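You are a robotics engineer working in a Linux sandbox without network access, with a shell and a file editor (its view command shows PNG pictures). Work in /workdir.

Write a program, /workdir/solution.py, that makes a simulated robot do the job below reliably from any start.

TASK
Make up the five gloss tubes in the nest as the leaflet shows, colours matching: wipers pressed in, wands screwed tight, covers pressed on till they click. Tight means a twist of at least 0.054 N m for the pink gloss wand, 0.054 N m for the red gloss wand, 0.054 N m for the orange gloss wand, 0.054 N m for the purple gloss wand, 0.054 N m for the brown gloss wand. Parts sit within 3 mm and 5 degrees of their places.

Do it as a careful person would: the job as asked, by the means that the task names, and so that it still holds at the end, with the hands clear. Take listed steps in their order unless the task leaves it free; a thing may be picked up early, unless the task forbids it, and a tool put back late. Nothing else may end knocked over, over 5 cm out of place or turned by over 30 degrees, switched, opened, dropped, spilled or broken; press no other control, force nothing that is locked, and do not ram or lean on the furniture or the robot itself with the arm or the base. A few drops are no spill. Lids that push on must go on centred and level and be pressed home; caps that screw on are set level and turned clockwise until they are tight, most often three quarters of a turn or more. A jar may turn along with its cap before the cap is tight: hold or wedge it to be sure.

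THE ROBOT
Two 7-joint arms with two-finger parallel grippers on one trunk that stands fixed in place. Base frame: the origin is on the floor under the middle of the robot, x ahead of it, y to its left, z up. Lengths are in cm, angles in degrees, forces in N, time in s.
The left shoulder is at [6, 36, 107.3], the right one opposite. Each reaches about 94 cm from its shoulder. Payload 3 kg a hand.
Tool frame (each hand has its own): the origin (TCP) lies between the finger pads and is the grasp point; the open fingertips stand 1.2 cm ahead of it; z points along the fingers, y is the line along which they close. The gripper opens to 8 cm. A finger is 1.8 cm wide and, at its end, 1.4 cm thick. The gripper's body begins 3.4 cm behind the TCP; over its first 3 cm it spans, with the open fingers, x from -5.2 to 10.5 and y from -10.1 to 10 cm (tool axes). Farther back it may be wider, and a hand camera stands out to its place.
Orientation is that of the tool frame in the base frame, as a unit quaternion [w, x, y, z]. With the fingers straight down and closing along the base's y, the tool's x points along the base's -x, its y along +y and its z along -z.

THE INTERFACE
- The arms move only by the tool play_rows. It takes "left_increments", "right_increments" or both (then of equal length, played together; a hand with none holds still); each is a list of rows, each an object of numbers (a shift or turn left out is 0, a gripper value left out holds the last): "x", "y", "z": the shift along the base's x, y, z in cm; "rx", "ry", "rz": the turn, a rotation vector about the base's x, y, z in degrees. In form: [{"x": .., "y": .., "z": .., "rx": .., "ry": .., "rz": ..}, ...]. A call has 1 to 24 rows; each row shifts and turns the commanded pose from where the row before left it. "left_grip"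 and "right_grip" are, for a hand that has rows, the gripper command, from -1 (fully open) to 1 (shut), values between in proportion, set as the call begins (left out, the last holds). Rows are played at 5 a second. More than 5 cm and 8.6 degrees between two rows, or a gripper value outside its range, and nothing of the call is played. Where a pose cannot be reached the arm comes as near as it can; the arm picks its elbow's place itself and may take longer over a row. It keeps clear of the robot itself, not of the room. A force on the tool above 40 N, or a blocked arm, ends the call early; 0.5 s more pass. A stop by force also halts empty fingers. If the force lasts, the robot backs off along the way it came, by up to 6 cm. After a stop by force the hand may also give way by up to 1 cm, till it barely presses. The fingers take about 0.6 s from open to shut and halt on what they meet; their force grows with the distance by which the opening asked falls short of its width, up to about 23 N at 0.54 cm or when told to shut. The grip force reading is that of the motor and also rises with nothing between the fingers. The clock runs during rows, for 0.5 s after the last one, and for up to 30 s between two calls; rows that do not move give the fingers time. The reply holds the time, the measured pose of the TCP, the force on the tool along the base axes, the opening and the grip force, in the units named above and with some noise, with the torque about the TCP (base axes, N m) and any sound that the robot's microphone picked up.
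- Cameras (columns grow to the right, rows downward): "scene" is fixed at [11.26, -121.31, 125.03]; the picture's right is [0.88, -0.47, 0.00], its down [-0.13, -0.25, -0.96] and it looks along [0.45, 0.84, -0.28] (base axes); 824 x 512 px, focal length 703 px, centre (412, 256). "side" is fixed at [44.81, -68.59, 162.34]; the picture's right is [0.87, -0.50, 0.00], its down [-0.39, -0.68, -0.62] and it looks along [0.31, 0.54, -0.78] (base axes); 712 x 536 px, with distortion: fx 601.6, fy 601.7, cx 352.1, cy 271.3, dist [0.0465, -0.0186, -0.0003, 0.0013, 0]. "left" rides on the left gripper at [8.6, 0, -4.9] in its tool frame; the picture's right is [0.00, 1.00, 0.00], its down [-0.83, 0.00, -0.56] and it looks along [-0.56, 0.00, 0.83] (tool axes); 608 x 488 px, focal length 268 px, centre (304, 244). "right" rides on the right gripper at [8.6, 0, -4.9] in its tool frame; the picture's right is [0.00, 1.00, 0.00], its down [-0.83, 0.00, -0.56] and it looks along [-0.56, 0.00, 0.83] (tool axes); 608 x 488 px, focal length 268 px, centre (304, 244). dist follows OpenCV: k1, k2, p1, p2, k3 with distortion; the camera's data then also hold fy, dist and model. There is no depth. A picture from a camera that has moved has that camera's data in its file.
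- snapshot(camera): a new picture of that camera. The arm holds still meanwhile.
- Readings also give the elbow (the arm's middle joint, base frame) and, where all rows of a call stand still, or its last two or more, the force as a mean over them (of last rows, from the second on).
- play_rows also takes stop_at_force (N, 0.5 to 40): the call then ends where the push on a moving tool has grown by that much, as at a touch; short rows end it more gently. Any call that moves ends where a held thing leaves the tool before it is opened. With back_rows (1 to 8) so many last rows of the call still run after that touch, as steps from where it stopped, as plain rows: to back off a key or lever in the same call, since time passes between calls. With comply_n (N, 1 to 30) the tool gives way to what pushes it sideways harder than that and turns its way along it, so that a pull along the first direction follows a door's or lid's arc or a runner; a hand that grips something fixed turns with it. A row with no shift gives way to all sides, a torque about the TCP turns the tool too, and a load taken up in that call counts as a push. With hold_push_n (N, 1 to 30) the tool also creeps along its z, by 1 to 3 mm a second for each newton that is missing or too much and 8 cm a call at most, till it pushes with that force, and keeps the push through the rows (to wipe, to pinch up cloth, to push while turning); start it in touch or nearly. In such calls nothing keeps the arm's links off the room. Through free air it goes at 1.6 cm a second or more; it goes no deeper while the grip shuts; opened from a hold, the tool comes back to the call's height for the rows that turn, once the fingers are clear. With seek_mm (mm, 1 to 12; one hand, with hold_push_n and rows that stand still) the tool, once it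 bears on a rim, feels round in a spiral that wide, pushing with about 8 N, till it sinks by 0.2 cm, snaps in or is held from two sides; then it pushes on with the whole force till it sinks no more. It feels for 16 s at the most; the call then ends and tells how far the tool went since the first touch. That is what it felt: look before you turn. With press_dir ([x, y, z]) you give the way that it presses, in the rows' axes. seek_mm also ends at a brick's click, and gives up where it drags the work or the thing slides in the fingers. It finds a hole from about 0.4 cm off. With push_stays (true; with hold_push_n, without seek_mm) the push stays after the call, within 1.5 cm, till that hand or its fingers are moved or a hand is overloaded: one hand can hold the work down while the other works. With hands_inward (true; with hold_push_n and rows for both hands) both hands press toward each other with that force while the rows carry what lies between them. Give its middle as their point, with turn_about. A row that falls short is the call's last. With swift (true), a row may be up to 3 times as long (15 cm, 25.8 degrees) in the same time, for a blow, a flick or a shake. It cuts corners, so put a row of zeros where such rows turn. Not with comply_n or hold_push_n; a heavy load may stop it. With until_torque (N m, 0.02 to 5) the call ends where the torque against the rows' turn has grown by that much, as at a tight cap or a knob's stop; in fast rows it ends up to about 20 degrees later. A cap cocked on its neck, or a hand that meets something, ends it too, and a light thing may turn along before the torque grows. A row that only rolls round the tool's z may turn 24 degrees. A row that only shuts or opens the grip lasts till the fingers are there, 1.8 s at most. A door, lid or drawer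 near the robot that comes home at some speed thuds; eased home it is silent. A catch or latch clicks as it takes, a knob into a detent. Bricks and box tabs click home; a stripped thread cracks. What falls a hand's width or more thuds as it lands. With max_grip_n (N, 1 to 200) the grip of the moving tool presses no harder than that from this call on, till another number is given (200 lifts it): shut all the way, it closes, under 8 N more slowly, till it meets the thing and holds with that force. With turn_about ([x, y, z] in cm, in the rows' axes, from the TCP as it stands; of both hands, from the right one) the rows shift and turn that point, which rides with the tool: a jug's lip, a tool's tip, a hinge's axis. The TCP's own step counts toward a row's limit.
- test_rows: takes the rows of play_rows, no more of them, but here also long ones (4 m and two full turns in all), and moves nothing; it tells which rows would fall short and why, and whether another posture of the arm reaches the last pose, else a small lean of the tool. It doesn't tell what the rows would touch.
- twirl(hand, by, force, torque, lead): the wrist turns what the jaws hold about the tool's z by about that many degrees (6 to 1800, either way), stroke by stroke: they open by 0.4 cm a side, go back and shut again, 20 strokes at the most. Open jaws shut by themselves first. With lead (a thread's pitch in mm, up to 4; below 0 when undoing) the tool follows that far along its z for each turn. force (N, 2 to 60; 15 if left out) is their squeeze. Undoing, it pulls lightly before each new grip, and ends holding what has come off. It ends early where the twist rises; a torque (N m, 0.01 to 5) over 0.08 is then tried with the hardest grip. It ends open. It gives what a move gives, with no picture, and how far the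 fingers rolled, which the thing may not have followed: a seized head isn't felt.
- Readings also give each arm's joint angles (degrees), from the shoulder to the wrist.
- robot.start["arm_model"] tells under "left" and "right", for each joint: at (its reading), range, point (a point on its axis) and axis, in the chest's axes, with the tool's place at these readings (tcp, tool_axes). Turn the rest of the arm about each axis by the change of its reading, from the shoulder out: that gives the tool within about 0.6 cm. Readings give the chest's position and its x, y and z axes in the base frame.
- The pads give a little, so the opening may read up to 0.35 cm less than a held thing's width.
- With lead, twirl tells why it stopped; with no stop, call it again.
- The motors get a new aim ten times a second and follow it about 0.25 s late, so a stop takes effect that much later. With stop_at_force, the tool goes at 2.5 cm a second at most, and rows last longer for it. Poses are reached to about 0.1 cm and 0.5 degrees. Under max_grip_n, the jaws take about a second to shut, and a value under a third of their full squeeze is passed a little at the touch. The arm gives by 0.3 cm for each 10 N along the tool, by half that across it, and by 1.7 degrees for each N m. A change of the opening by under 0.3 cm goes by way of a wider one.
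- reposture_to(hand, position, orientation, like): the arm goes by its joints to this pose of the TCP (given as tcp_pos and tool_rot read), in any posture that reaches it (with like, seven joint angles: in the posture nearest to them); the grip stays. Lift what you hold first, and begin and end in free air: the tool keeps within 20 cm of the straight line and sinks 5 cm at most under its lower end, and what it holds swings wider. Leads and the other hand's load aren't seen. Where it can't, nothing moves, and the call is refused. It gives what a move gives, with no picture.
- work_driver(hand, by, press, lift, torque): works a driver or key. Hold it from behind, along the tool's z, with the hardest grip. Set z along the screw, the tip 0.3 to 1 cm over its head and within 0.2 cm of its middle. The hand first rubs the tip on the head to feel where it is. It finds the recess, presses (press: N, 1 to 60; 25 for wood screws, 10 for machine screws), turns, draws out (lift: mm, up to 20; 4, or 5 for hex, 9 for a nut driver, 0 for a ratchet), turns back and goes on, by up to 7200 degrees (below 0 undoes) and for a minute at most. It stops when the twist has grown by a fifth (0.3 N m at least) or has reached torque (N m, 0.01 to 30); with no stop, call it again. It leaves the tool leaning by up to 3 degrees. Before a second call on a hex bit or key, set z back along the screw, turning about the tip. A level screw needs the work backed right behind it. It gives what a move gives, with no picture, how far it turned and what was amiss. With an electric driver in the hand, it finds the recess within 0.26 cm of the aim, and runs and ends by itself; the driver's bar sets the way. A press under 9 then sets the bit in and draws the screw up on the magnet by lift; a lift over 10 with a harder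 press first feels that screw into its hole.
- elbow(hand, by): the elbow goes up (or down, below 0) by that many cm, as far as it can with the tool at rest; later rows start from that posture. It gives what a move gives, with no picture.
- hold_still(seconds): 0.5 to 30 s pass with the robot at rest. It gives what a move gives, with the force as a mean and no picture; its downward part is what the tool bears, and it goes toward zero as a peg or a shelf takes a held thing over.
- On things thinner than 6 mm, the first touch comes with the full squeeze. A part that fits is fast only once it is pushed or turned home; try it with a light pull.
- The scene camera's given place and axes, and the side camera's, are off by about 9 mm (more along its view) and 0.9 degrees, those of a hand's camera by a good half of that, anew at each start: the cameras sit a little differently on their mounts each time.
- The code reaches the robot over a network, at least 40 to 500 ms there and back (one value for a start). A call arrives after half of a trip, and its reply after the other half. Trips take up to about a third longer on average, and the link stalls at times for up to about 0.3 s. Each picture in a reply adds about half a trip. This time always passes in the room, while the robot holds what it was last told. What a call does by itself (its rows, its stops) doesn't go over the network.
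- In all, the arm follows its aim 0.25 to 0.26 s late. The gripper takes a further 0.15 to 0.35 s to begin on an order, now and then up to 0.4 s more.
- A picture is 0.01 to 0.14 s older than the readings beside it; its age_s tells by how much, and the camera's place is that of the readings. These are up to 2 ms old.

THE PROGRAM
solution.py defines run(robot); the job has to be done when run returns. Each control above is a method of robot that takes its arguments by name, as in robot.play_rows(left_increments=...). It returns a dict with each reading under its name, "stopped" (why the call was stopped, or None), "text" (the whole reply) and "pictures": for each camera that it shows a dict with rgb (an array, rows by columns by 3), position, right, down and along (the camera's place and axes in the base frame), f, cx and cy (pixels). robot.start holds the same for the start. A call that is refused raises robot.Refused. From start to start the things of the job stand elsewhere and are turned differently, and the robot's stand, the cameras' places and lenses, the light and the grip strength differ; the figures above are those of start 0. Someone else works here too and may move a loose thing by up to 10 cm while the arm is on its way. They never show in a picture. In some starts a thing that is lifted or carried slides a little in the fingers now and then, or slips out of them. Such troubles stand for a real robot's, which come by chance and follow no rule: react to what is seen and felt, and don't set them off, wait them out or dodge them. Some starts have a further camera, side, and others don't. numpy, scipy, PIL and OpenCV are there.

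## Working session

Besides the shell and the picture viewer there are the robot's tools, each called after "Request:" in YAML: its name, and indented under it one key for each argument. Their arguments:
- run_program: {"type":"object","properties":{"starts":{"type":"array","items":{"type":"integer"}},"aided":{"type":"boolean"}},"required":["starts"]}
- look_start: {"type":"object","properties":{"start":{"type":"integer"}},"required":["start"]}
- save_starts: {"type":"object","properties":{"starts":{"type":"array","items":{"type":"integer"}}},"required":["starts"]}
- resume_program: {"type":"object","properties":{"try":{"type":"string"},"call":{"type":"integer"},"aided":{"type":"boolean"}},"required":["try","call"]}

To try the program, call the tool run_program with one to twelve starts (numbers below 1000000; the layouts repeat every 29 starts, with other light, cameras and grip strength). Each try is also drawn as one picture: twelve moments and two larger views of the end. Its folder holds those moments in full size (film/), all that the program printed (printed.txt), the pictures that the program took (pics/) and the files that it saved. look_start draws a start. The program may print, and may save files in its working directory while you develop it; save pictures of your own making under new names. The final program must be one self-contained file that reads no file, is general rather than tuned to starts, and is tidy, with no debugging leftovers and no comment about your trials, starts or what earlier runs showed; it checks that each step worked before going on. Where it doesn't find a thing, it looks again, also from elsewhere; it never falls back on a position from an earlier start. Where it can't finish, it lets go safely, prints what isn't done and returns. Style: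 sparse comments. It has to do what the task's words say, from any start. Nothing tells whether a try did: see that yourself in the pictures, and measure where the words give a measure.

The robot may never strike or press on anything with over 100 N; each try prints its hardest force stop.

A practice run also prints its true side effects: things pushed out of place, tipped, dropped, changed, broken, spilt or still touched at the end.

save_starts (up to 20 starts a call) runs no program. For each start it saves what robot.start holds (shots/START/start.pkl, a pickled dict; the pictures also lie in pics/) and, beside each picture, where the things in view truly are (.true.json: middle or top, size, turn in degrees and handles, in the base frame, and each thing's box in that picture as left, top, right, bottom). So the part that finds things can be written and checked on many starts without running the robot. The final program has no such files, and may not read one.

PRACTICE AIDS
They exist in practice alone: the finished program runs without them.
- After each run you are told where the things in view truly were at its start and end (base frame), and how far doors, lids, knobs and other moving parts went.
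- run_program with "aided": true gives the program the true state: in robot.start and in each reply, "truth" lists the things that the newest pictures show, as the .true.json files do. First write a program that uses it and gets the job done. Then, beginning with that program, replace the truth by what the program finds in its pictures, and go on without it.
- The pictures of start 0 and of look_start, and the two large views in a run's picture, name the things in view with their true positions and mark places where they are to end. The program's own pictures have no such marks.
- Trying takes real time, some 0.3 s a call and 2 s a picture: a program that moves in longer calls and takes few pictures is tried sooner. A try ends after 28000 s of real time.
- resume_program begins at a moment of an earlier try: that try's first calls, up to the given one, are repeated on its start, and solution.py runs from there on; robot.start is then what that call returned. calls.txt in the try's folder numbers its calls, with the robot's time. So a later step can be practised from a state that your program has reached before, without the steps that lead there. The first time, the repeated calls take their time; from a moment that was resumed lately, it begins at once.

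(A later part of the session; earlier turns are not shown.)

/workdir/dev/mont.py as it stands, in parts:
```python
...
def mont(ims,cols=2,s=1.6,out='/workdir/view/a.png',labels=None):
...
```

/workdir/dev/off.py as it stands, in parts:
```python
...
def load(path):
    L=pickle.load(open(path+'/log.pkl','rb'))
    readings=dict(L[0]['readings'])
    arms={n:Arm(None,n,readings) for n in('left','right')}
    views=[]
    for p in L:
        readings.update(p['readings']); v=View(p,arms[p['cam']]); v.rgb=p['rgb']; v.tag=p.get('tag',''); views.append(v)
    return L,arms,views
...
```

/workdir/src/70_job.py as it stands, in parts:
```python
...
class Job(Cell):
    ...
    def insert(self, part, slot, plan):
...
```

```bash
cd /workdir && cat src/10_basics.py src/20_arm.py
```

```text
"""Makes up five lip gloss tubes in the nest: tubes, wipers, wands, covers.

Lengths are in cm and angles in degrees. Parts and tools share one kind of pose:
a position, a yaw about the vertical and a lean about the level y axis that results.
"""
import copy
import functools
import itertools
import math
from contextlib import suppress
from dataclasses import dataclass, replace

import cv2
import numpy as np
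from scipy import ndimage
from scipy.optimize import least_squares, linear_sum_assignment
from scipy.spatial.transform import Rotation

UP = np.array([0.0, 0.0, 1.0])
FINGERS_DOWN = np.diag([-1.0, 1.0, -1.0])


# ---------------------------------------------------------------- geometry

def wrap(angle, period=360.0):
    return (angle + period / 2) % period - period / 2


def unit(v):
    return v / (np.linalg.norm(v, axis=-1, keepdims=True) + 1e-12)


def ramp(values, zero, one):
    return np.clip((values - zero) / (one - zero), 0, 1)


def turn_matrix(vector):
    return Rotation.from_rotvec(vector, degrees=True).as_matrix()


def turn_between(first, second):
    return Rotation.from_matrix(second @ first.T).as_rotvec(degrees=True)


class Pose:
    def __init__(self, pos, yaw=0.0, lean=0.0):
        self.pos, self.yaw, self.lean = np.array(pos, float), float(yaw), float(lean)
        cy, sy = math.cos(math.radians(yaw)), math.sin(math.radians(yaw))
        cl, sl = math.cos(math.radians(lean)), math.sin(math.radians(lean))
        self.axes = np.array([[cy * cl, -sy, cy * sl], [sy * cl, cy, sy * sl], [-sl, 0.0, cl]])

    def out(self, points):
        return np.asarray(points, float) @ self.axes.T + self.pos

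    def into(self, points):
        return (np.asarray(points, float) - self.pos) @ self.axes

    def shifted(self, by):
        return Pose(self.pos + by, self.yaw, self.lean)

    def raised(self, by):
        return self.shifted(by * UP)

    def at_height(self, z):
        return self.raised(z - self.pos[2])

    def carrying(self, held):
        return Pose(self.out(held.pos), self.yaw, self.lean + held.lean)

    def carrier(self, held):
        """The tool's pose that puts a thing, held so, at this pose."""
        return Pose(Pose(self.pos, self.yaw, self.lean - held.lean).out(-held.pos), self.yaw, wrap(self.lean - held.lean))

    @property
    def plumb(self):
        return abs(self.axes[2, 2]) > 0.999


class Box:
    def __init__(self, pose, low, high):
        low, high = np.array(low, float), np.array(high, float)
        self.pose = Pose(pose.out((low + high) / 2), pose.yaw, pose.lean)
        self.half = np.abs(high - low) / 2

    def corners(self):
        return self.pose.out(np.array(list(itertools.product((-1, 1), repeat=3))) * self.half)

    def distance(self, points):
        over = np.abs(self.pose.into(points)) - self.half
        return np.linalg.norm(np.maximum(over, 0), axis=-1) + np.minimum(over.max(-1), 0)

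    def skin(self, spacing):
        ticks = [np.linspace(-h, h, math.ceil(2 * h / spacing) + 1) for h in self.half]
        grid = np.stack(np.meshgrid(*ticks), -1).reshape(-1, 3)
        return self.pose.out(grid[(np.abs(grid) > self.half - 1e-6).any(1)])

    def hides(self, eye, points):
        start = self.pose.into(eye)
        way = self.pose.into(points) - start + 1e-9
        first, second = (-self.half - start) / way, (self.half - start) / way
        enter, leave = np.minimum(first, second).max(-1), np.maximum(first, second).min(-1)
        return (enter < leave) & (enter < 0.995) & (leave > 0)


ORIGIN = Pose((0, 0, 0))


# ---------------------------------------------------------------- the workstation
# Board frame: from the middle of the board's top, x toward the leaflet.

BOARD_HEIGHT_GUESS = 76.0
BOARD_TINT = (0.33, 0.41, 0.51)
BOARD = ((-16, -35, -0.9), (16, 35, 0))
BENCH = ((-20.5, -53, -30), (55, 100, -0.9))
NEST = ((-1.5, -13.5, 0), (5.5, 13.5, 3.3))
WAND_RACK = ((-12.8, -23.1, 0), (12.8, -19.9, 6))
RACK_TOP = ((-12.8, -23.1, 5.4), (12.8, -19.9, 6))
RACK_LEGS = [((x, -23.1, 0), (x + 0.6, -19.9, 6)) for x in (-12.8, 12.2)]
TUBE_RACK = ((-12.5, 19.7, 0), (12.5, 23.3, 1.6))
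SUPPORTS = (BENCH, BOARD, NEST, RACK_TOP, TUBE_RACK)
BIN = ((28.5, -50, -0.9), (55, -27.5, 17))
PRESS = [((8, 42.5, -0.9), (30, 46.5, 1.5)), ((8.5, 50, -0.9), (40, 100, 14))]
PEGS = [((x - r, y - r, 0), (x + r, y + r, top)) for x in (-10, -5, 0, 5, 10)
        for y, r, top in ((29.5, 0.55, 1.2), (-30, 0.8, 0.3))]
POCKETS = [(2.0, y, 0.8) for y in (10, 5, 0, -5, -10)]
WIPER_PINS = [(x, 29.5, 1.2) for x in (-10, -5, 0, 5, 10)]
NEST_LABELS = [((-1.35, y - 2.1, 3.3), (0.19, y + 2.1, 3.3)) for _, y, _ in POCKETS]
BOARD_LABELS = [((-15.27, y - 2.76, 0), (-13.75, y + 2.76, 0.1)) for y in (29.5, 21.5, -21.5, -30)]
SEARCH = ((-21, -53, -0.5), (34, 53, 10))


def supports(board):
    return [Box(board, *shape) for shape in SUPPORTS]


def furniture(board):
    leaflet = Box(Pose(board.out((19.3, 0, -0.9)), board.yaw, 30), (0, -17, -3), (15, 26.5, 33))
    return supports(board) + [leaflet] + [Box(board, *shape) for shape in RACK_LEGS + [BIN]]


# ---------------------------------------------------------------- pictures

class View:
    """A hand camera's picture; mount is the correction to the camera's stated place."""

    def __init__(self, picture, arm):
        self.arm, self.tool, self.opening = arm, arm.pose, arm.opening
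        self.light = (picture["rgb"].astype(np.float32) / 255) ** 2.2
        self.size = np.array(self.light.shape[1::-1])
        self.focal = picture["f"]
        self.centre = np.array([picture["cx"], picture["cy"]]) - 0.5
        self.stated_eye = np.array(picture["position"], float)
        self.stated_axes = np.array([picture[k] for k in ("right", "down", "along")], float).T
        self.latest = {}
        self.set_mount(arm.mount)

    def set_mount(self, mount):
        self.eye = self.stated_eye + self.stated_axes @ mount[:3]
        self.axes = self.stated_axes @ turn_matrix(mount[3:])

    def from_hand(self):
        """The same picture, with the tool's frame as the world."""
        view = copy.copy(self)
        view.eye, view.axes, view.tool = self.tool.into(self.eye), self.tool.axes.T @ self.axes, ORIGIN
        return view

    def project(self, points):
        local = (points - self.eye) @ self.axes
        return local[..., :2] / np.maximum(local[..., 2:], 0.3) * self.focal + self.centre

    def shows(self, points, blockers=(), margin=3):
        pixels = self.project(points)
        seen = ((pixels > margin) & (pixels < self.size - 1 - margin)).all(-1)
        seen &= (points - self.eye) @ self.axes[:, 2] > 2
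        for box in finger_boxes(self.tool, self.opening, 0.12) + list(blockers):
            seen[seen] = ~box.hides(self.eye, points[seen])
        return seen

    def sample(self, pixels, image=None):
        grid = np.atleast_3d(pixels[None] if pixels.ndim == 2 else pixels).astype(np.float32)
        image = self.light if image is None else image
        values = cv2.remap(image, grid, None, cv2.INTER_LINEAR, borderMode=cv2.BORDER_REPLICATE)
        return values[0] if pixels.ndim == 2 else values

    def profiles(self, pixels, normals, reach, image=None):
        """The values along each normal, with their offsets in pixels."""
        offsets = np.arange(-reach - 2, reach + 2.01, 0.25)
        return offsets, self.sample(pixels[:, None] + offsets[:, None] * normals[:, None], image)

    def hsv(self):
        balanced = cv2.GaussianBlur(self.light, (3, 3), 0.6) / self.arm.white + 0.004
        return cv2.cvtColor(balanced.astype(np.float32), cv2.COLOR_RGB2HSV)

    def hsv_at(self, points):
        columns, rows = np.clip(np.round(self.project(points)), 0, self.size - 1).astype(int).T
        return self.hsv[rows, columns].T

    def mask(self, shade):
        return tint(cv2.split(self.hsv), shade)

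    def silhouette(self, part):
        """An image that falls by 1 or more across the part's outline."""
        if str(part) not in self.latest:
            if part.kind is WIPER:
                image = 3 * np.log(self.hsv[..., 2] * (1 - self.hsv[..., 1]) + 0.05)
            else:
                image = self.mask(COLOURS[part.colour])
            if part.kind is COVER:
                image = cv2.morphologyEx(np.maximum(image, self.mask(GOLD)), cv2.MORPH_CLOSE, np.ones((3, 3)))
            self.latest = {str(part): image}
        return self.latest[str(part)]


def tint(hsv, shade):
    """How much the colours look like the shade, from 0 to 1."""
    middle, spread, least = shade
    return ramp(np.abs(wrap(hsv[0] - middle)) / spread, 1.3, 0.8) * ramp(hsv[1] - least, -0.1, 0.1)


def slope(profiles):
    return ndimage.gaussian_filter1d(profiles, 2.4, axis=1, order=1, mode="nearest") * 4


def peaks(offsets, strength, preference=1.0):
    """Offset and height of the best local maximum in each row."""
    crest = np.zeros(strength.shape, bool)
    crest[:, 8:-8] = ((strength >= np.roll(strength, 1, 1)) & (strength > np.roll(strength, -1, 1)))[:, 8:-8]
    rows = np.arange(len(strength))
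    best = np.clip(np.argmax(strength * crest * preference, 1), 1, len(offsets) - 2)
    before, at, after = (strength[rows, best + k] for k in (-1, 0, 1))
    fine = np.clip((before - after) / (2 * (before - 2 * at + after) - 1e-12), -1, 1)
    return offsets[best] + 0.25 * fine, at * crest[rows, best], best


# ---------------------------------------------------------------- the arms
# A tool's pose has z from the fingertips to the wrist and the camera on its -x side.

HAND = [((-2.0, -10.2, 3.4), (2.0, 10.2, 11)), ((-3.3, -4, 7), (3.3, 4, 11)), ((2, -1.6, 4.5), (5.3, 1.6, 8.5)),
        ((-10.5, -1.6, 4.4), (-6.5, 1.6, 8.2)), ((-6.5, -1, 6), (-2, 1, 9))]
CAMERA = (-8.6, 0, 4.9)
WRIST = ((-6, -9, 11), (6, 9, 27))
STILL = [np.zeros(6)]
JAW_GAP, WIDEST = 0.9, 8.0
THREAD_LEAD_MM = 2.8


class Setback(Exception):
    """A step did not work; it may be tried again."""


class Slip(Setback):
    """A part that was properly held has left the fingers."""


def finger_boxes(tool, opening, grow=0.0):
    boxes = []
    for side in (-1, 1):
        for half, inner, outer, low, high in ((0.9, 0.0, 1.45, -1.2, 1.2), (1.05, 0.6, 2.6, 1.2, 3.8)):
            boxes.append(Box(tool, (-half - grow, side * (opening / 2 + inner - grow), low - grow),
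                             (half + grow, side * (opening / 2 + outer + grow), high + grow)))
    return boxes


@functools.lru_cache(maxsize=None)
def hand_skin(opening):
    """Points on the hand in its own frame, and the room to leave around each."""
    groups = [(box.skin(0.5), 0.1) for box in finger_boxes(ORIGIN, opening)]
    groups += [(Box(ORIGIN, *shape).skin(1.1), 0.6) for shape in HAND] + [(Box(ORIGIN, *WRIST).skin(3), 1.5)]
    return np.concatenate([skin for skin, _ in groups]), np.concatenate([[room] * len(skin) for skin, room in groups])


def crowding(tool, opening, obstacles, most_room=math.inf):
    """Zero for a hand in the open, infinite for one that would touch."""
    skin, room = hand_skin(opening)
    points, room, total = tool.out(skin), np.minimum(room, most_room), 0.0
    for box in obstacles:
        near = np.flatnonzero(np.abs(points[:, 2] - box.pose.pos[2]) < np.abs(box.pose.axes[2]) @ box.half + 2.7)
        if len(near) and box.distance(tool.pos) < 32:
            gap = (box.distance(points[near]) - room[near]).min()
            if gap < 0:
                return math.inf
            total += max(0.0, 1.2 - gap) ** 2
    return total


class Arm:
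    def __init__(self, robot, name, readings):
        self.robot, self.name, self.readings = robot, name, readings
        self.side = 1 if name == "left" else -1
        self.shoulder = np.add(readings["chest position"], readings["arm_model"][name]["point"][0])
        self.rest = Pose(self.shoulder + (32, 14 * self.side, 3), -20 * self.side)
        self.posture = list(readings[name + "_joint angles"])
        self.mount, self.white = np.zeros(6), np.ones(3)
        self.load = self.held = self.pinch = None
        self.heard, self.barred = "", []
        self.aim, self.aim_axes, self.samples = self.pose.pos, self.axes, 1

    def call(self, control, **arguments):
        try:
            reply = getattr(self.robot, control)(**arguments)
        except self.robot.Refused as refusal:
            raise Setback(f"{control} was refused: {refusal}") from refusal
        self.readings.update(reply)
        self.heard += " ".join(line for line in reply["text"].splitlines() if line.startswith("heard"))
        return reply

    @property
    def opening(self):
        return self.readings[self.name + "_opening"]

    @property
    def axes(self):
        w, x, y, z = self.readings[self.name + "_tool_rot"]
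        return Rotation.from_quat([x, y, z, w]).as_matrix() @ FINGERS_DOWN

    @property
    def pose(self):
        axes = self.axes
        return Pose(self.readings[self.name + "_tcp_pos"], math.degrees(math.atan2(-axes[0, 1], axes[1, 1])),
                    math.degrees(math.atan2(-axes[2, 0], axes[2, 2])))

    def easy_yaw(self, pose):
        """The yaw that would put the last joint in the middle of its range."""
        dx, dy, _ = pose.out(10 * UP) - self.shoulder
        return math.degrees(math.atan2(dy, dx)) - 45 * self.side

    def strain(self, pose, rise=0.0):
        """Zero for an easy pose, infinite for one out of reach; the worst on the way up by rise."""
        (x, y, low), (ax, ay, az) = (pose.out(20.7 * UP) - self.shoulder).tolist(), pose.axes[:, 2].tolist()
        twist, worst = abs(wrap(pose.yaw - self.easy_yaw(pose))), 0.0
        beside_other_arm = math.hypot(x, y + 2 * self.shoulder[1]) < 19
        for z in (low, low + rise / 2, low + rise):
            reach, along = math.hypot(x, y, z), x * ax + y * ay + z * az
            stretch = math.hypot(along, math.sqrt(abs(reach ** 2 - along ** 2)) - 8.8)
            if not 24 < stretch < 70.6 or twist > 152 or beside_other_arm:
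                return math.inf
            bent_back = max(-along / reach - 0.8, 0)
            worst = max(worst, (max(stretch - 65, 0) / 4) ** 2 + max(34 - stretch, 0) / 10 + 10 * bent_back)
        return worst + twist / 500 + max(twist - 115, 0) / 37

    def is_barred(self, pose):
        """Whether the pose is like one that has proved out of reach."""
        return any(np.linalg.norm(pose.out(10 * UP) - bad.out(10 * UP)) < 1.5 and abs(wrap(pose.yaw - bad.yaw)) < 40
                   for bad in self.barred)

    def between(self, start, goal, step=4.0, turn=8.0):
        """Poses up to the goal, turning the way round that the wrist can follow."""
        first, last = (np.r_[pose.pos, self.easy_yaw(pose) + wrap(pose.yaw - self.easy_yaw(pose)), pose.lean]
                       for pose in (start, goal))
        way = last - first
        count = max(1, math.ceil(np.linalg.norm(way[:3]) / step), math.ceil(np.linalg.norm(way[3:]) / turn))
        return [Pose(values[:3], *values[3:]) for values in np.linspace(first, last, count + 1)[1:]]

    def rows_through(self, poses, step=4.0, turn=8.0):
        rows, pos, axes = [], self.aim, self.aim_axes
        for start, goal in zip([self.pose, *poses], poses):
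            for pose in self.between(start, goal, step, turn):
                swing = turn_between(axes, pose.axes)
                swing *= min(1.0, 1.06 * turn / (np.linalg.norm(swing) + 1e-9))
                rows.append(np.r_[pose.pos - pos, swing])
                pos, axes = pose.pos, turn_matrix(swing) @ axes
        return rows

    def increments(self, rows):
        return {self.name + "_increments": [dict(zip(("x", "y", "z", "rx", "ry", "rz"), row.tolist())) for row in rows]}

    def track(self, rows=None):
        """Estimates the commanded pose, about which the measured one scatters; without rows, from scratch."""
        for row in rows or []:
            self.aim, self.aim_axes = self.aim + row[:3], turn_matrix(row[3:]) @ self.aim_axes
        miss, swing = self.pose.pos - self.aim, turn_between(self.aim_axes, self.axes)
        if rows is None or np.linalg.norm(miss) > 0.45 or np.linalg.norm(swing) > 2:
            self.samples = 0
        if not self.samples or np.any(rows):
            self.samples = min(self.samples + 1, 5)
            self.aim, self.aim_axes = self.aim + miss / self.samples, turn_matrix(swing / self.samples) @ self.aim_axes

    def can_follow(self, poses):
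        for scale in itertools.count(1):
            rows = self.rows_through(poses, 4.0 * scale, 8.0 * scale)
            if len(rows) <= 24:
                return "fall short" not in self.call("test_rows", **self.increments(rows))["text"]

    def play(self, rows, width=None, **options):
        """Plays the rows; tells whether they ran to their end."""
        if width is not None:
            options[self.name + "_grip"] = float(1 - 2 * min(width, WIDEST) / WIDEST)
        for first in range(0, len(rows), 24):
            batch = rows[first:first + 24]
            stopped = self.call("play_rows", **self.increments(batch), **options)["stopped"]
            self.track(None if stopped else batch)
            if self.load and self.opening < 0.3:
                self.load.pose, self.load = None, None
                raise (Setback if self.pinch else Slip)("it slipped out of the fingers")
            if stopped:
                return False
        return True

    def move(self, *poses, step=4.0, **options):
        if not self.play(self.rows_through(poses, step) + STILL * 2, **options):
            raise Setback(f"the {self.name} arm was stopped: {self.readings['stopped']}")
        if np.linalg.norm(self.pose.pos - poses[-1].pos) > 1.0:
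            raise Setback(f"the {self.name} arm fell short")

    def settle(self, goal, point):
        """Takes up the pose anew until the arm's scatter leaves this point of the tool where it should be."""
        for attempt in range(10):
            if np.linalg.norm((self.pose.out(point) - goal.out(point)) * (1, 1, 0.5)) < 0.06 + 0.005 * attempt:
                break
            self.move(goal.shifted((0.1, 0.1, 0.2)), goal)

    def feel(self, goal, force, step):
        """Goes toward the goal until a touch; tells whether there was one."""
        return not self.play(self.rows_through([goal], step) + STILL, stop_at_force=force)

    def twirl(self, by):
        self.call("twirl", hand=self.name, by=by, force=15, torque=0.08, lead=math.copysign(THREAD_LEAD_MM, by))
        self.track()

    def twist(self):
        """The torque about the vertical, as a mean."""
        readings = [self.call("hold_still", seconds=0.5)[self.name + "_torque"][2] for _ in range(3)]
        return float(np.mean(readings))

    def reposture(self):
        x, y, z, w = Rotation.from_matrix(self.rest.axes @ FINGERS_DOWN).as_quat().tolist()
        with suppress(Setback):
            self.call("reposture_to", hand=self.name, position=self.rest.pos.tolist(), orientation=[w, x, y, z],
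                      like=self.posture)
            self.track()

    def jaws(self, width, force=200):
        self.play(STILL * 6, width, max_grip_n=force)

    def grasp(self, force):
        """Shuts softly, so that thin rims do not bite into the pads, and then squeezes."""
        self.jaws(0, 7)
        self.jaws(None, force)

    def look(self):
        return View(self.call("snapshot", camera=self.name)["pictures"][self.name], self)
```

```bash
cd /workdir && cat > /tmp/p313.py <<'E'
import json,glob,sys,numpy as np,cv2
sys.path.insert(0,'dev'); from mont import mont
fs=sorted(glob.glob('runs/039_start313/pics/*.json'))
print(json.load(open(fs[10])))
for f in fs[105:150]:
    j=json.load(open(f)); print(f[-15:],np.round(j['position'],1),np.round(j['along'],2))
E
python /tmp/p313.py
```

```text
{'position': [61.52, 16.45, 99.83], 'right': [-0.7671, 0.6415, 0.0013], 'down': [0.5307, 0.6335, 0.563], 'along': [0.3603, 0.4326, -0.8264], 'f': 268.5, 'cx': 304.0, 'cy': 244.0, 'age_s': 0.021}
s/219_left.json [67.4  5.7 98.3] [-0.   -0.56 -0.83]
s/222_left.json [67.4 12.8 98.4] [ 0.   -0.56 -0.83]
s/244_left.json [71.6  6.9 97.5] [ 0.52  0.2  -0.83]
s/247_left.json [71.6  6.9 91.5] [ 0.52  0.2  -0.83]
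s/258_left.json [67.4 10.7 98.3] [ 0.01 -0.56 -0.83]
s/262_left.json [67.5 17.7 98.2] [ 0.   -0.56 -0.83]
s/291_left.json [55.4 30.3 91.4] [ 0.   -0.56 -0.83]
s/294_left.json [55.5 37.1 91.4] [ 0.   -0.56 -0.83]
s/323_left.json [60.4 30.3 91.5] [ 0.   -0.56 -0.83]
s/326_left.json [60.6 37.1 91.5] [ 0.   -0.56 -0.83]
s/362_left.json [65.4 30.2 91.7] [ 0.   -0.56 -0.83]
s/365_left.json [65.5 37.3 91.5] [-0.   -0.56 -0.83]
s/394_left.json [70.5 30.2 91.6] [-0.   -0.56 -0.83]
s/397_left.json [70.5 37.3 91.5] [ 0.   -0.56 -0.83]
s/424_left.json [75.5 30.3 91.6] [-0.   -0.56 -0.83]
s/427_left.json [75.6 37.2 91.5] [-0.   -0.56 -0.83]
/455_right.json [ 64.3 -23.7  91.4] [ 0.4   0.4  -0.82]
/459_right.json [ 59.4 -28.7  91.4] [ 0.4   0.4  -0.82]
/469_right.json [ 66.7 -12.3  98.7] [ 0.28  0.48 -0.83]
/472_right.json [ 63.1 -18.4  98.7] [ 0.28  0.49 -0.83]
/510_right.json [ 59.3 -23.6  92.2] [ 0.4   0.4  -0.83]
/513_right.json [ 54.4 -28.6  92.2] [ 0.4   0.4  -0.83]
/524_right.json [67.  -7.5 99.5] [ 0.14  0.55 -0.82]
/527_right.json [ 65.3 -14.2  99.5] [ 0.14  0.54 -0.83]
/565_right.json [ 73.8 -22.4  92.2] [ 0.56 -0.   -0.83]
/568_right.json [ 66.8 -22.4  92.2] [ 0.56 -0.   -0.83]
/579_right.json [67.1 -2.4 99.4] [ 0.15  0.54 -0.83]
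/582_right.json [65.3 -9.3 99.6] [ 0.14  0.54 -0.83]
/624_right.json [ 53.9 -22.5  92.3] [ 0.56  0.   -0.83]
/627_right.json [ 46.9 -22.5  92.3] [ 0.56  0.   -0.83]
/638_right.json [67.   2.4 99.4] [ 0.15  0.55 -0.82]
/641_right.json [65.3 -4.4 99.3] [ 0.15  0.55 -0.82]
/679_right.json [ 69.5 -23.9  92.2] [ 0.29  0.49 -0.82]
/682_right.json [ 66.2 -30.   92.2] [ 0.28  0.49 -0.83]
/692_right.json [ 65.2   0.9 105.3] [ 0.15  0.54 -0.83]
/695_right.json [65.3  0.9 99.3] [ 0.15  0.54 -0.83]
/735_right.json [ 52.7 -35.9 103.2] [-0.    0.19 -0.98]
/738_right.json [ 53.1 -42.9  97.1] [-0.    0.19 -0.98]
/741_right.json [ 52.7 -31.   97.1] [-0.01  0.19 -0.98]
/744_right.json [ 46.1 -39.3  97.3] [-0.01  0.19 -0.98]
/747_right.json [ 53.  -35.9  97.3] [-0.01  0.19 -0.98]
/759_right.json [64.2 -6.  87.8] [ 0.98  0.   -0.19]
/762_right.json [57.3 -6.1 87.8] [ 0.98  0.   -0.19]
/779_right.json [ 72.  -34.3  93.6] [ 0.28  0.48 -0.83]
/782_right.json [ 68.5 -40.3  93.6] [ 0.28  0.48 -0.83]
```

```bash
cd /workdir && cat > /tmp/p313.py <<'E'
import json,glob,sys,numpy as np,cv2,os
sys.path.insert(0,'dev'); from mont import mont
fs=sorted(glob.glob('runs/039_start313/pics/*.json'),key=lambda f:int(os.path.basename(f).split('_')[0]))
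ims=[];lab=[]
for f in fs:
    n=int(os.path.basename(f).split('_')[0])
    j=json.load(open(f))
    if n<560 or n>1010: continue
    P=np.array([77.5,-16,77.5])-j['position']; z=P@j['along']
    if z<3: continue
    u,v=j['f']*(P@j['right'])/z+j['cx'],j['f']*(P@j['down'])/z+j['cy']
    if 20<u<590 and 10<v<470:
        im=cv2.imread(f[:-4]+'png')[...,::-1]
        R=int(np.clip(9*268/z,60,200))
        im=cv2.copyMakeBorder(im,R,R,R,R,0)
        ims.append(cv2.resize(im[int(v):int(v)+2*R,int(u):int(u)+2*R],(240,240)));lab.append(os.path.basename(f)[:-5])
print(len(ims))
mont(ims[:36],6,1,labels=lab)
E
python /tmp/p313.py
```

```text
42
```

View /workdir/view/a.png

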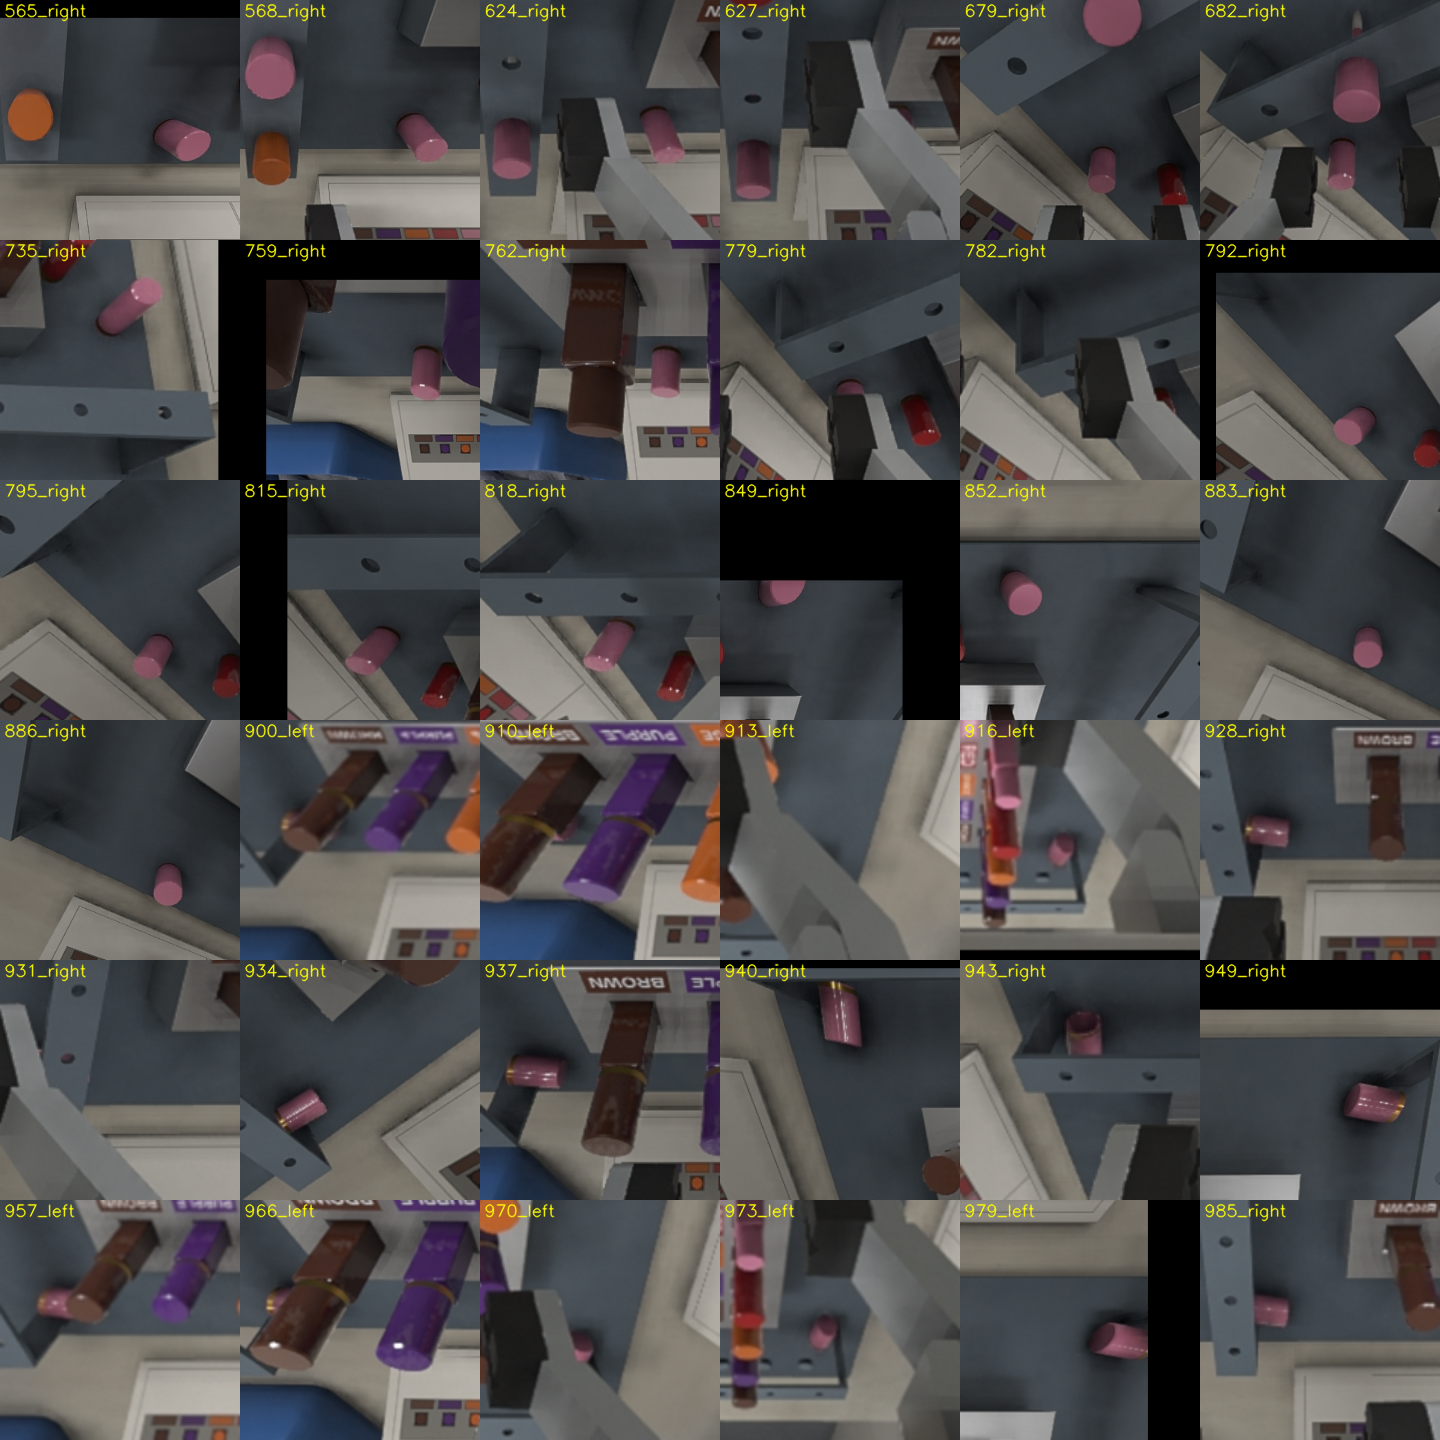

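```bash
cd /workdir && python - <<'E'
import glob,os
fs=sorted(glob.glob('runs/039_start313/pics/*.json'),key=lambda f:int(os.path.basename(f).split('_')[0]))
names=[os.path.basename(f)[:-5] for f in fs if not os.path.basename(f).startswith('000')]
calls=open('runs/039_start313/calls.txt').read().splitlines()
snaps=[i for i,c in enumerate(calls) if 'snapshot' in c]
print(len(names),len(snaps))
i=snaps[names.index('886_right')]
print('\n'.join(calls[i-6:i+16]))
E
cat dev/t_lie.py; cat dev/under_tail.py; cat dev/tail.py
```

```text
187 187
822 1716.2 s test_rows
823 1716.4 s test_rows
824 1719.2 s play_rows
825 1719.5 s snapshot
826 1719.9 s test_rows
827 1721.8 s play_rows
828 1722.1 s snapshot
829 1723.7 s play_rows
830 1728.6 s play_rows
831 1730.2 s play_rows
832 1734.2 s play_rows
833 1736.2 s play_rows
834 1738.5 s play_rows
835 1739.9 s play_rows
836 1741.3 s play_rows
837 1743.8 s play_rows
838 1744.1 s test_rows
839 1748.9 s play_rows
840 1749.1 s test_rows
841 1753.1 s play_rows
842 1753.4 s snapshot
843 1753.8 s test_rows
exec(open('/workdir/dev/off.py').read())
def sim(j,p,slot):
    line=''
    for k in range(5):
        for j.most_room in (math.inf,.15):
            d=j.plan(p,j.place(slot,p.kind.seat),slot); plan=d or next(filter(None,(j.plan_stopover(p,slot,k) for k in [None]+pinches(p,j.board))),None)
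            if plan: break
        if not plan: return line+' NONE'
        a,c=plan.tools; line+=f' {plan.arm.name[0]}({a.lean:.0f}>{c.lean:.0f})'+(f"pinch{plan.pinch[0]:.0f}@{plan.pinch[1]:.1f}" if plan.pinch else '')+'TIGHT'*(j.most_room<1)
        if d: return line
        t=plan.target; K=p.kind
        if plan.pinch: a,s=plan.pinch; t=Pose(Pose(t.out(K.grip*UP),t.yaw-a,t.lean).out(-s*UP),t.yaw-a,t.lean)
        q=replace(p,pose=t); l=min(K.leans+(90,)*(K is TUBE),key=lambda l:abs(l-abs(q.pose.lean)))*np.sign(q.pose.lean)
        q=q.centred(q.middle,q.pose.yaw,l); p.pose=q.pose.raised(j.board.pos[2]-q.pose.out(K.corners)[:,2].min())
    return line+' LOOP'
if sys.argv[1]=='cases':
    for r in sys.argv[2:]:
        g=Log(r); I=[i for i in range(len(g.L))]
        names=open(f'/workdir/runs/{r}/printed.txt').read().splitlines(); names=dict.fromkeys(l.split(':')[0] for l in names if 'no hand' in l)
        for n in names:
            j=g.job(len(g.L)-1); c,k=n.split(); slot=list(COLOURS).index(c); K=KIND[k]
            for q in j.parts:
                if KINDS.index(q.kind)>KINDS.index(K): q.pose=q.slot=None
            for p in j.spares(K,slot):
                t=time.time(); print(r,n,j.board.into(p.middle),round(p.pose.yaw),round(p.pose.lean),sim(j,p,slot),f'{time.time()-t:.0f}s',flush=True)
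    sys.exit()
rng=np.random.default_rng(int(sys.argv[1]))
for n in range(int(sys.argv[2])):
    s=rng.choice(SURVEYS); j=saved_job(s); level=n%4 if len(sys.argv)<4 else int(sys.argv[3]); kind=KINDS[level]; slot=int(rng.integers(5))
    for i,p in enumerate(j.parts):
        if i//5<level or i//5==level and i%5!=slot: p.slot=i%5; p.pose=j.place(p.slot,p.kind.home); p.fast=True
    p=j.parts[5*level+slot]; a,b=p.pose.pos,j.place(slot,0).pos
    while True:
        c=a+(b-a)*rng.uniform()+np.r_[rng.normal(size=2)*4,0]; c[2]=j.board.pos[2]+.1
        q=p.centred(c,rng.uniform(0,360),81 if kind is WIPER else 90).pose; q=q.raised(j.ground(c)-q.out(kind.corners)[:,2].min())
        ax=q.out(np.linspace(0,kind.length,9)[:,None]*UP)+.02*UP
        if min(o.distance(ax).min() for o in j.obstacles(p))>(.45 if kind is WIPER else kind.width/2-.05): break
    p.pose=q; t=time.time(); print(s,kind.name,slot,j.board.into(p.middle)[:2].round(1),round(wrap(q.yaw)),sim(j,p,slot),f'{time.time()-t:.0f}s',flush=True)
def _work(self):
    _JOB[0] = self
    self.identify(self.find_board())
    rng = np.random.default_rng(int(self.board.pos[0] * 1000))
    for p in self.parts:   # make room: two wands go to the nest
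        if p.kind is WAND:
            slot = list(COLOURS).index(p.colour); plan = self.plan(p, self.place(slot, 0.2), slot) or self.plan(p, self.place(slot, 1.3), slot)
            self.pick(p, plan); self.put_down(plan.arm, Pose(self.place(slot, 0.1).pos, plan.target.yaw)); p.fast = True
    for n in range(2):
        for _ in range(60):
            p = rng.choice([q for q in self.others() if q.kind is COVER and q.pose.lean == 0])
            spot = Pose(self.board.out((rng.uniform(-8, 8), rng.choice((-21.7, -22.5, -23.3, -19.6)), 0.0)))
            back = self.plan(p, next(self.free_places(p, 0, 0)), source=spot)
            if not back: continue
            opts = [f for f in facings(COVER, p.pose) if back.arm.strain(f.carrier(back.held)) + crowding(f.carrier(back.held), back.opening, self.obstacles(p) + [Box(self.board, *WAND_RACK)]) < 4]
            if opts: break
        src = min(opts, key=lambda f: back.arm.strain(f.carrier(back.held)))
        _say('!UNDER', self.board.into(spot.pos)); a = back.arm
        self.pick(p, replace(back, source=src, way=np.zeros(3)))
        tool = back.source.carrier(a.held); self.hover(a, tool.shifted(back.way))
        a.feel(tool.shifted(back.way).raised(.4), 5, .5); a.feel(tool.raised(.4), 5, .3); a.feel(tool.raised(-.2), 3, .1)
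        a.load = None; a.jaws(3.05); a.feel(tool.shifted(back.way), 5, .3); self.rise(a); p.pose = None
        self.search()
        try:
            plan = next(filter(None, (self.plan(p, t) for t in self.free_places(p, 0, 0))))
            self.pick(p, plan); self.put_down(plan.arm, plan.target)
        except Setback as e:
            print(e); self.clear_hands(); self.search()
Job.work = _work
Job.finish = lambda self: None


# ======== development wrappers
import pickle as _pk, time as _time, traceback as _tb
np.set_printoptions(precision=2, suppress=True, linewidth=200)
_LOG, _EV, _N, _CTX, _TRUTH, _OUT = [], [], [0], [''], {}, open('trace.txt', 'w')
def _say(*a):
    print(*a, file=_OUT); _OUT.flush()
_call = Arm.call
def _c(self, control, **k):
    _N[0] += 1
    r = _call(self, control, **k)
    _loads = [str(a.load) for a in _JOB[0].arms]
    for t in r.get('truth') or []:
        n = t['name'].replace(' gloss', '')
        if n != 'wiper':
            o = _TRUTH.get(n); _TRUTH[n] = t
            if o and n not in _loads and (np.abs(np.subtract(o['centre'], t['centre'])).max() > .25 or abs(o['tilt'] - t['tilt']) > 4):
                _say(f"!MOVED #{_N[0]} {n} {o['centre']} {o['tilt']} -> {t['centre']} {t['tilt']}")
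    W = [t for t in r.get('truth') or [] if t['name'] == 'wiper']
    if W:
        t = min(W, key=lambda t: np.linalg.norm(self.pose.pos - t['centre']))
        _TRUTH.pop('white wiper', None)
        if self.load and np.linalg.norm(self.pose.pos - t['centre']) < 2.3: _TRUTH['white wiper'] = t
    if control == 'snapshot':
        p = dict(r['pictures'][k['camera']]); p['rgb'] = cv2.imencode('.png', p['rgb'])[1]
        j = _JOB[0]
        _LOG.append(dict(p, cam=k['camera'], tag=_CTX[0], n=_N[0], mount=self.mount.copy(), white=self.white.copy(),
                         board=j.board and (j.board.pos, j.board.yaw),
                         held=self.load and (str(self.load), self.held.pos, self.held.lean),
                         parts=[(str(q), q.pose and (q.pose.pos, q.pose.yaw, q.pose.lean), q.slot) for q in j.parts],
                         readings={a: b for a, b in self.readings.items() if a not in ('pictures', 'text')}))
        _say(f'   #{_N[0]} pic {len(_LOG) - 1}')
    elif control == 'hold_still':
        _say(f'   #{_N[0]} still', self.readings[self.name + '_torque'])
    elif control == 'test_rows':
        if 'short' in r['text']: _say(f'   #{_N[0]} test', r['text'][:200])
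    else:
        h = self.name; R = self.readings
        extra = [l for l in r['text'].split('\n') if not l.startswith(('left_', 'right_', 'chest', 'time')) and 'joints allow' not in l]
        opts = {a: b for a, b in k.items() if 'incr' not in a and a != 'hand'}
        inh = ''
        if self.load and str(self.load) in _TRUTH:
            t = _TRUTH[str(self.load)]; inh = f"inhand {self.pose.into(t['centre']) - self.held.out(UP * self.load.kind.length / 2)} tilt {t['tilt']}"
        _say(f"   #{_N[0]} t{R['time']} {h[0]} {control[:5]} {len(k.get(h + '_increments', []))} {list(opts.values())} {self.pose.pos} {self.pose.yaw:.1f} {self.pose.lean:.1f} F{R[h + '_force']} T{R[h + '_torque'][2]} o{self.opening}", *extra, inh)
    return r
Arm.call = _c
_JOB = [None]
def _wrap(cls, name):
    f = getattr(cls, name)
    def g(self, *a, **k):
        _JOB[0] = self
        old = _CTX[0]; _CTX[0] = name + ' ' + ' '.join(str(x) for x in a if isinstance(x, (Part, int)))
        d = ''
        for x in a:
            if isinstance(x, Plan):
                s, t = x.source.carrier(x.held), x.target.carrier(x.held)
                d = f'{x.arm.name} skew {x.pinch and round(x.pinch[0])} cost {x.cost:.1f} from {s.pos} {s.yaw:.0f} {s.lean:.0f} to {t.pos} {t.yaw:.0f} {t.lean:.0f}'
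        if name not in ('measure', 'choose', 'fasten'): _say(f'>{_CTX[0]} {d}')
        before = a[0].pose if name == 'measure' else None
        lost = [p for p in self.parts if not p.pose]
        try:
            r = f(self, *a, **k)
        except Setback as e:
            _say(f'!{_CTX[0]}: {e}'); raise
        finally:
            _CTX[0] = old
        if name == 'measure':
            p = a[0]; t = _TRUTH.get(str(p))
            _say(f'=measure {p} {r} agree {agreement(p, a[1], self.blockers(p, *a[2:])):.2f} at {p.pose.pos} {p.pose.yaw:.1f} {p.pose.lean:.1f} moved {p.pose.pos - before.pos} {p.pose.yaw - before.yaw:.1f}', f"err {p.pose.out(UP * p.kind.length / 2) - t['centre']}" if t else '')
        if name in ('press', 'screw', 'sight'): _say(f'={name} {np.round(np.float64(r), 2)}')
        if name == 'identify':
            for p in lost: _say('=', p, p.pose and f'{self.board.into(p.pose.pos)} {p.pose.yaw:.0f} {p.pose.lean:.0f}')
        return r
    setattr(cls, name, g)
for _n in 'work find_board survey identify search pick insert put_down press screw measure plan_stopover put_back inspect choose fasten'.split():
    if hasattr(Job, _n): _wrap(Job, _n)
_pih = pose_in_hand
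def pose_in_hand(part, held, views):
    r = _pih(part, held, views)
    if r is not held: _say(f'!SLID {part} {held.into(r.pos)} {r.lean - held.lean:.1f}')
    return r
_work = Job.work
def _w(self):
    try:
        _work(self)
    except Exception:
        _tb.print_exc(file=_OUT); raise
Job.work = _w
_run = run
def run(robot):
    try:
        _run(robot)
    except Exception:
        _tb.print_exc(file=_OUT); print(_tb.format_exc()[-200:])
    print('fast', ''.join(str(sum(p.fast for p in _JOB[0].column(s))) for s in range(5)), 'cpu', round(_time.process_time()))
    _OUT.flush(); _pk.dump(_LOG, open('log.pkl', 'wb'))
```

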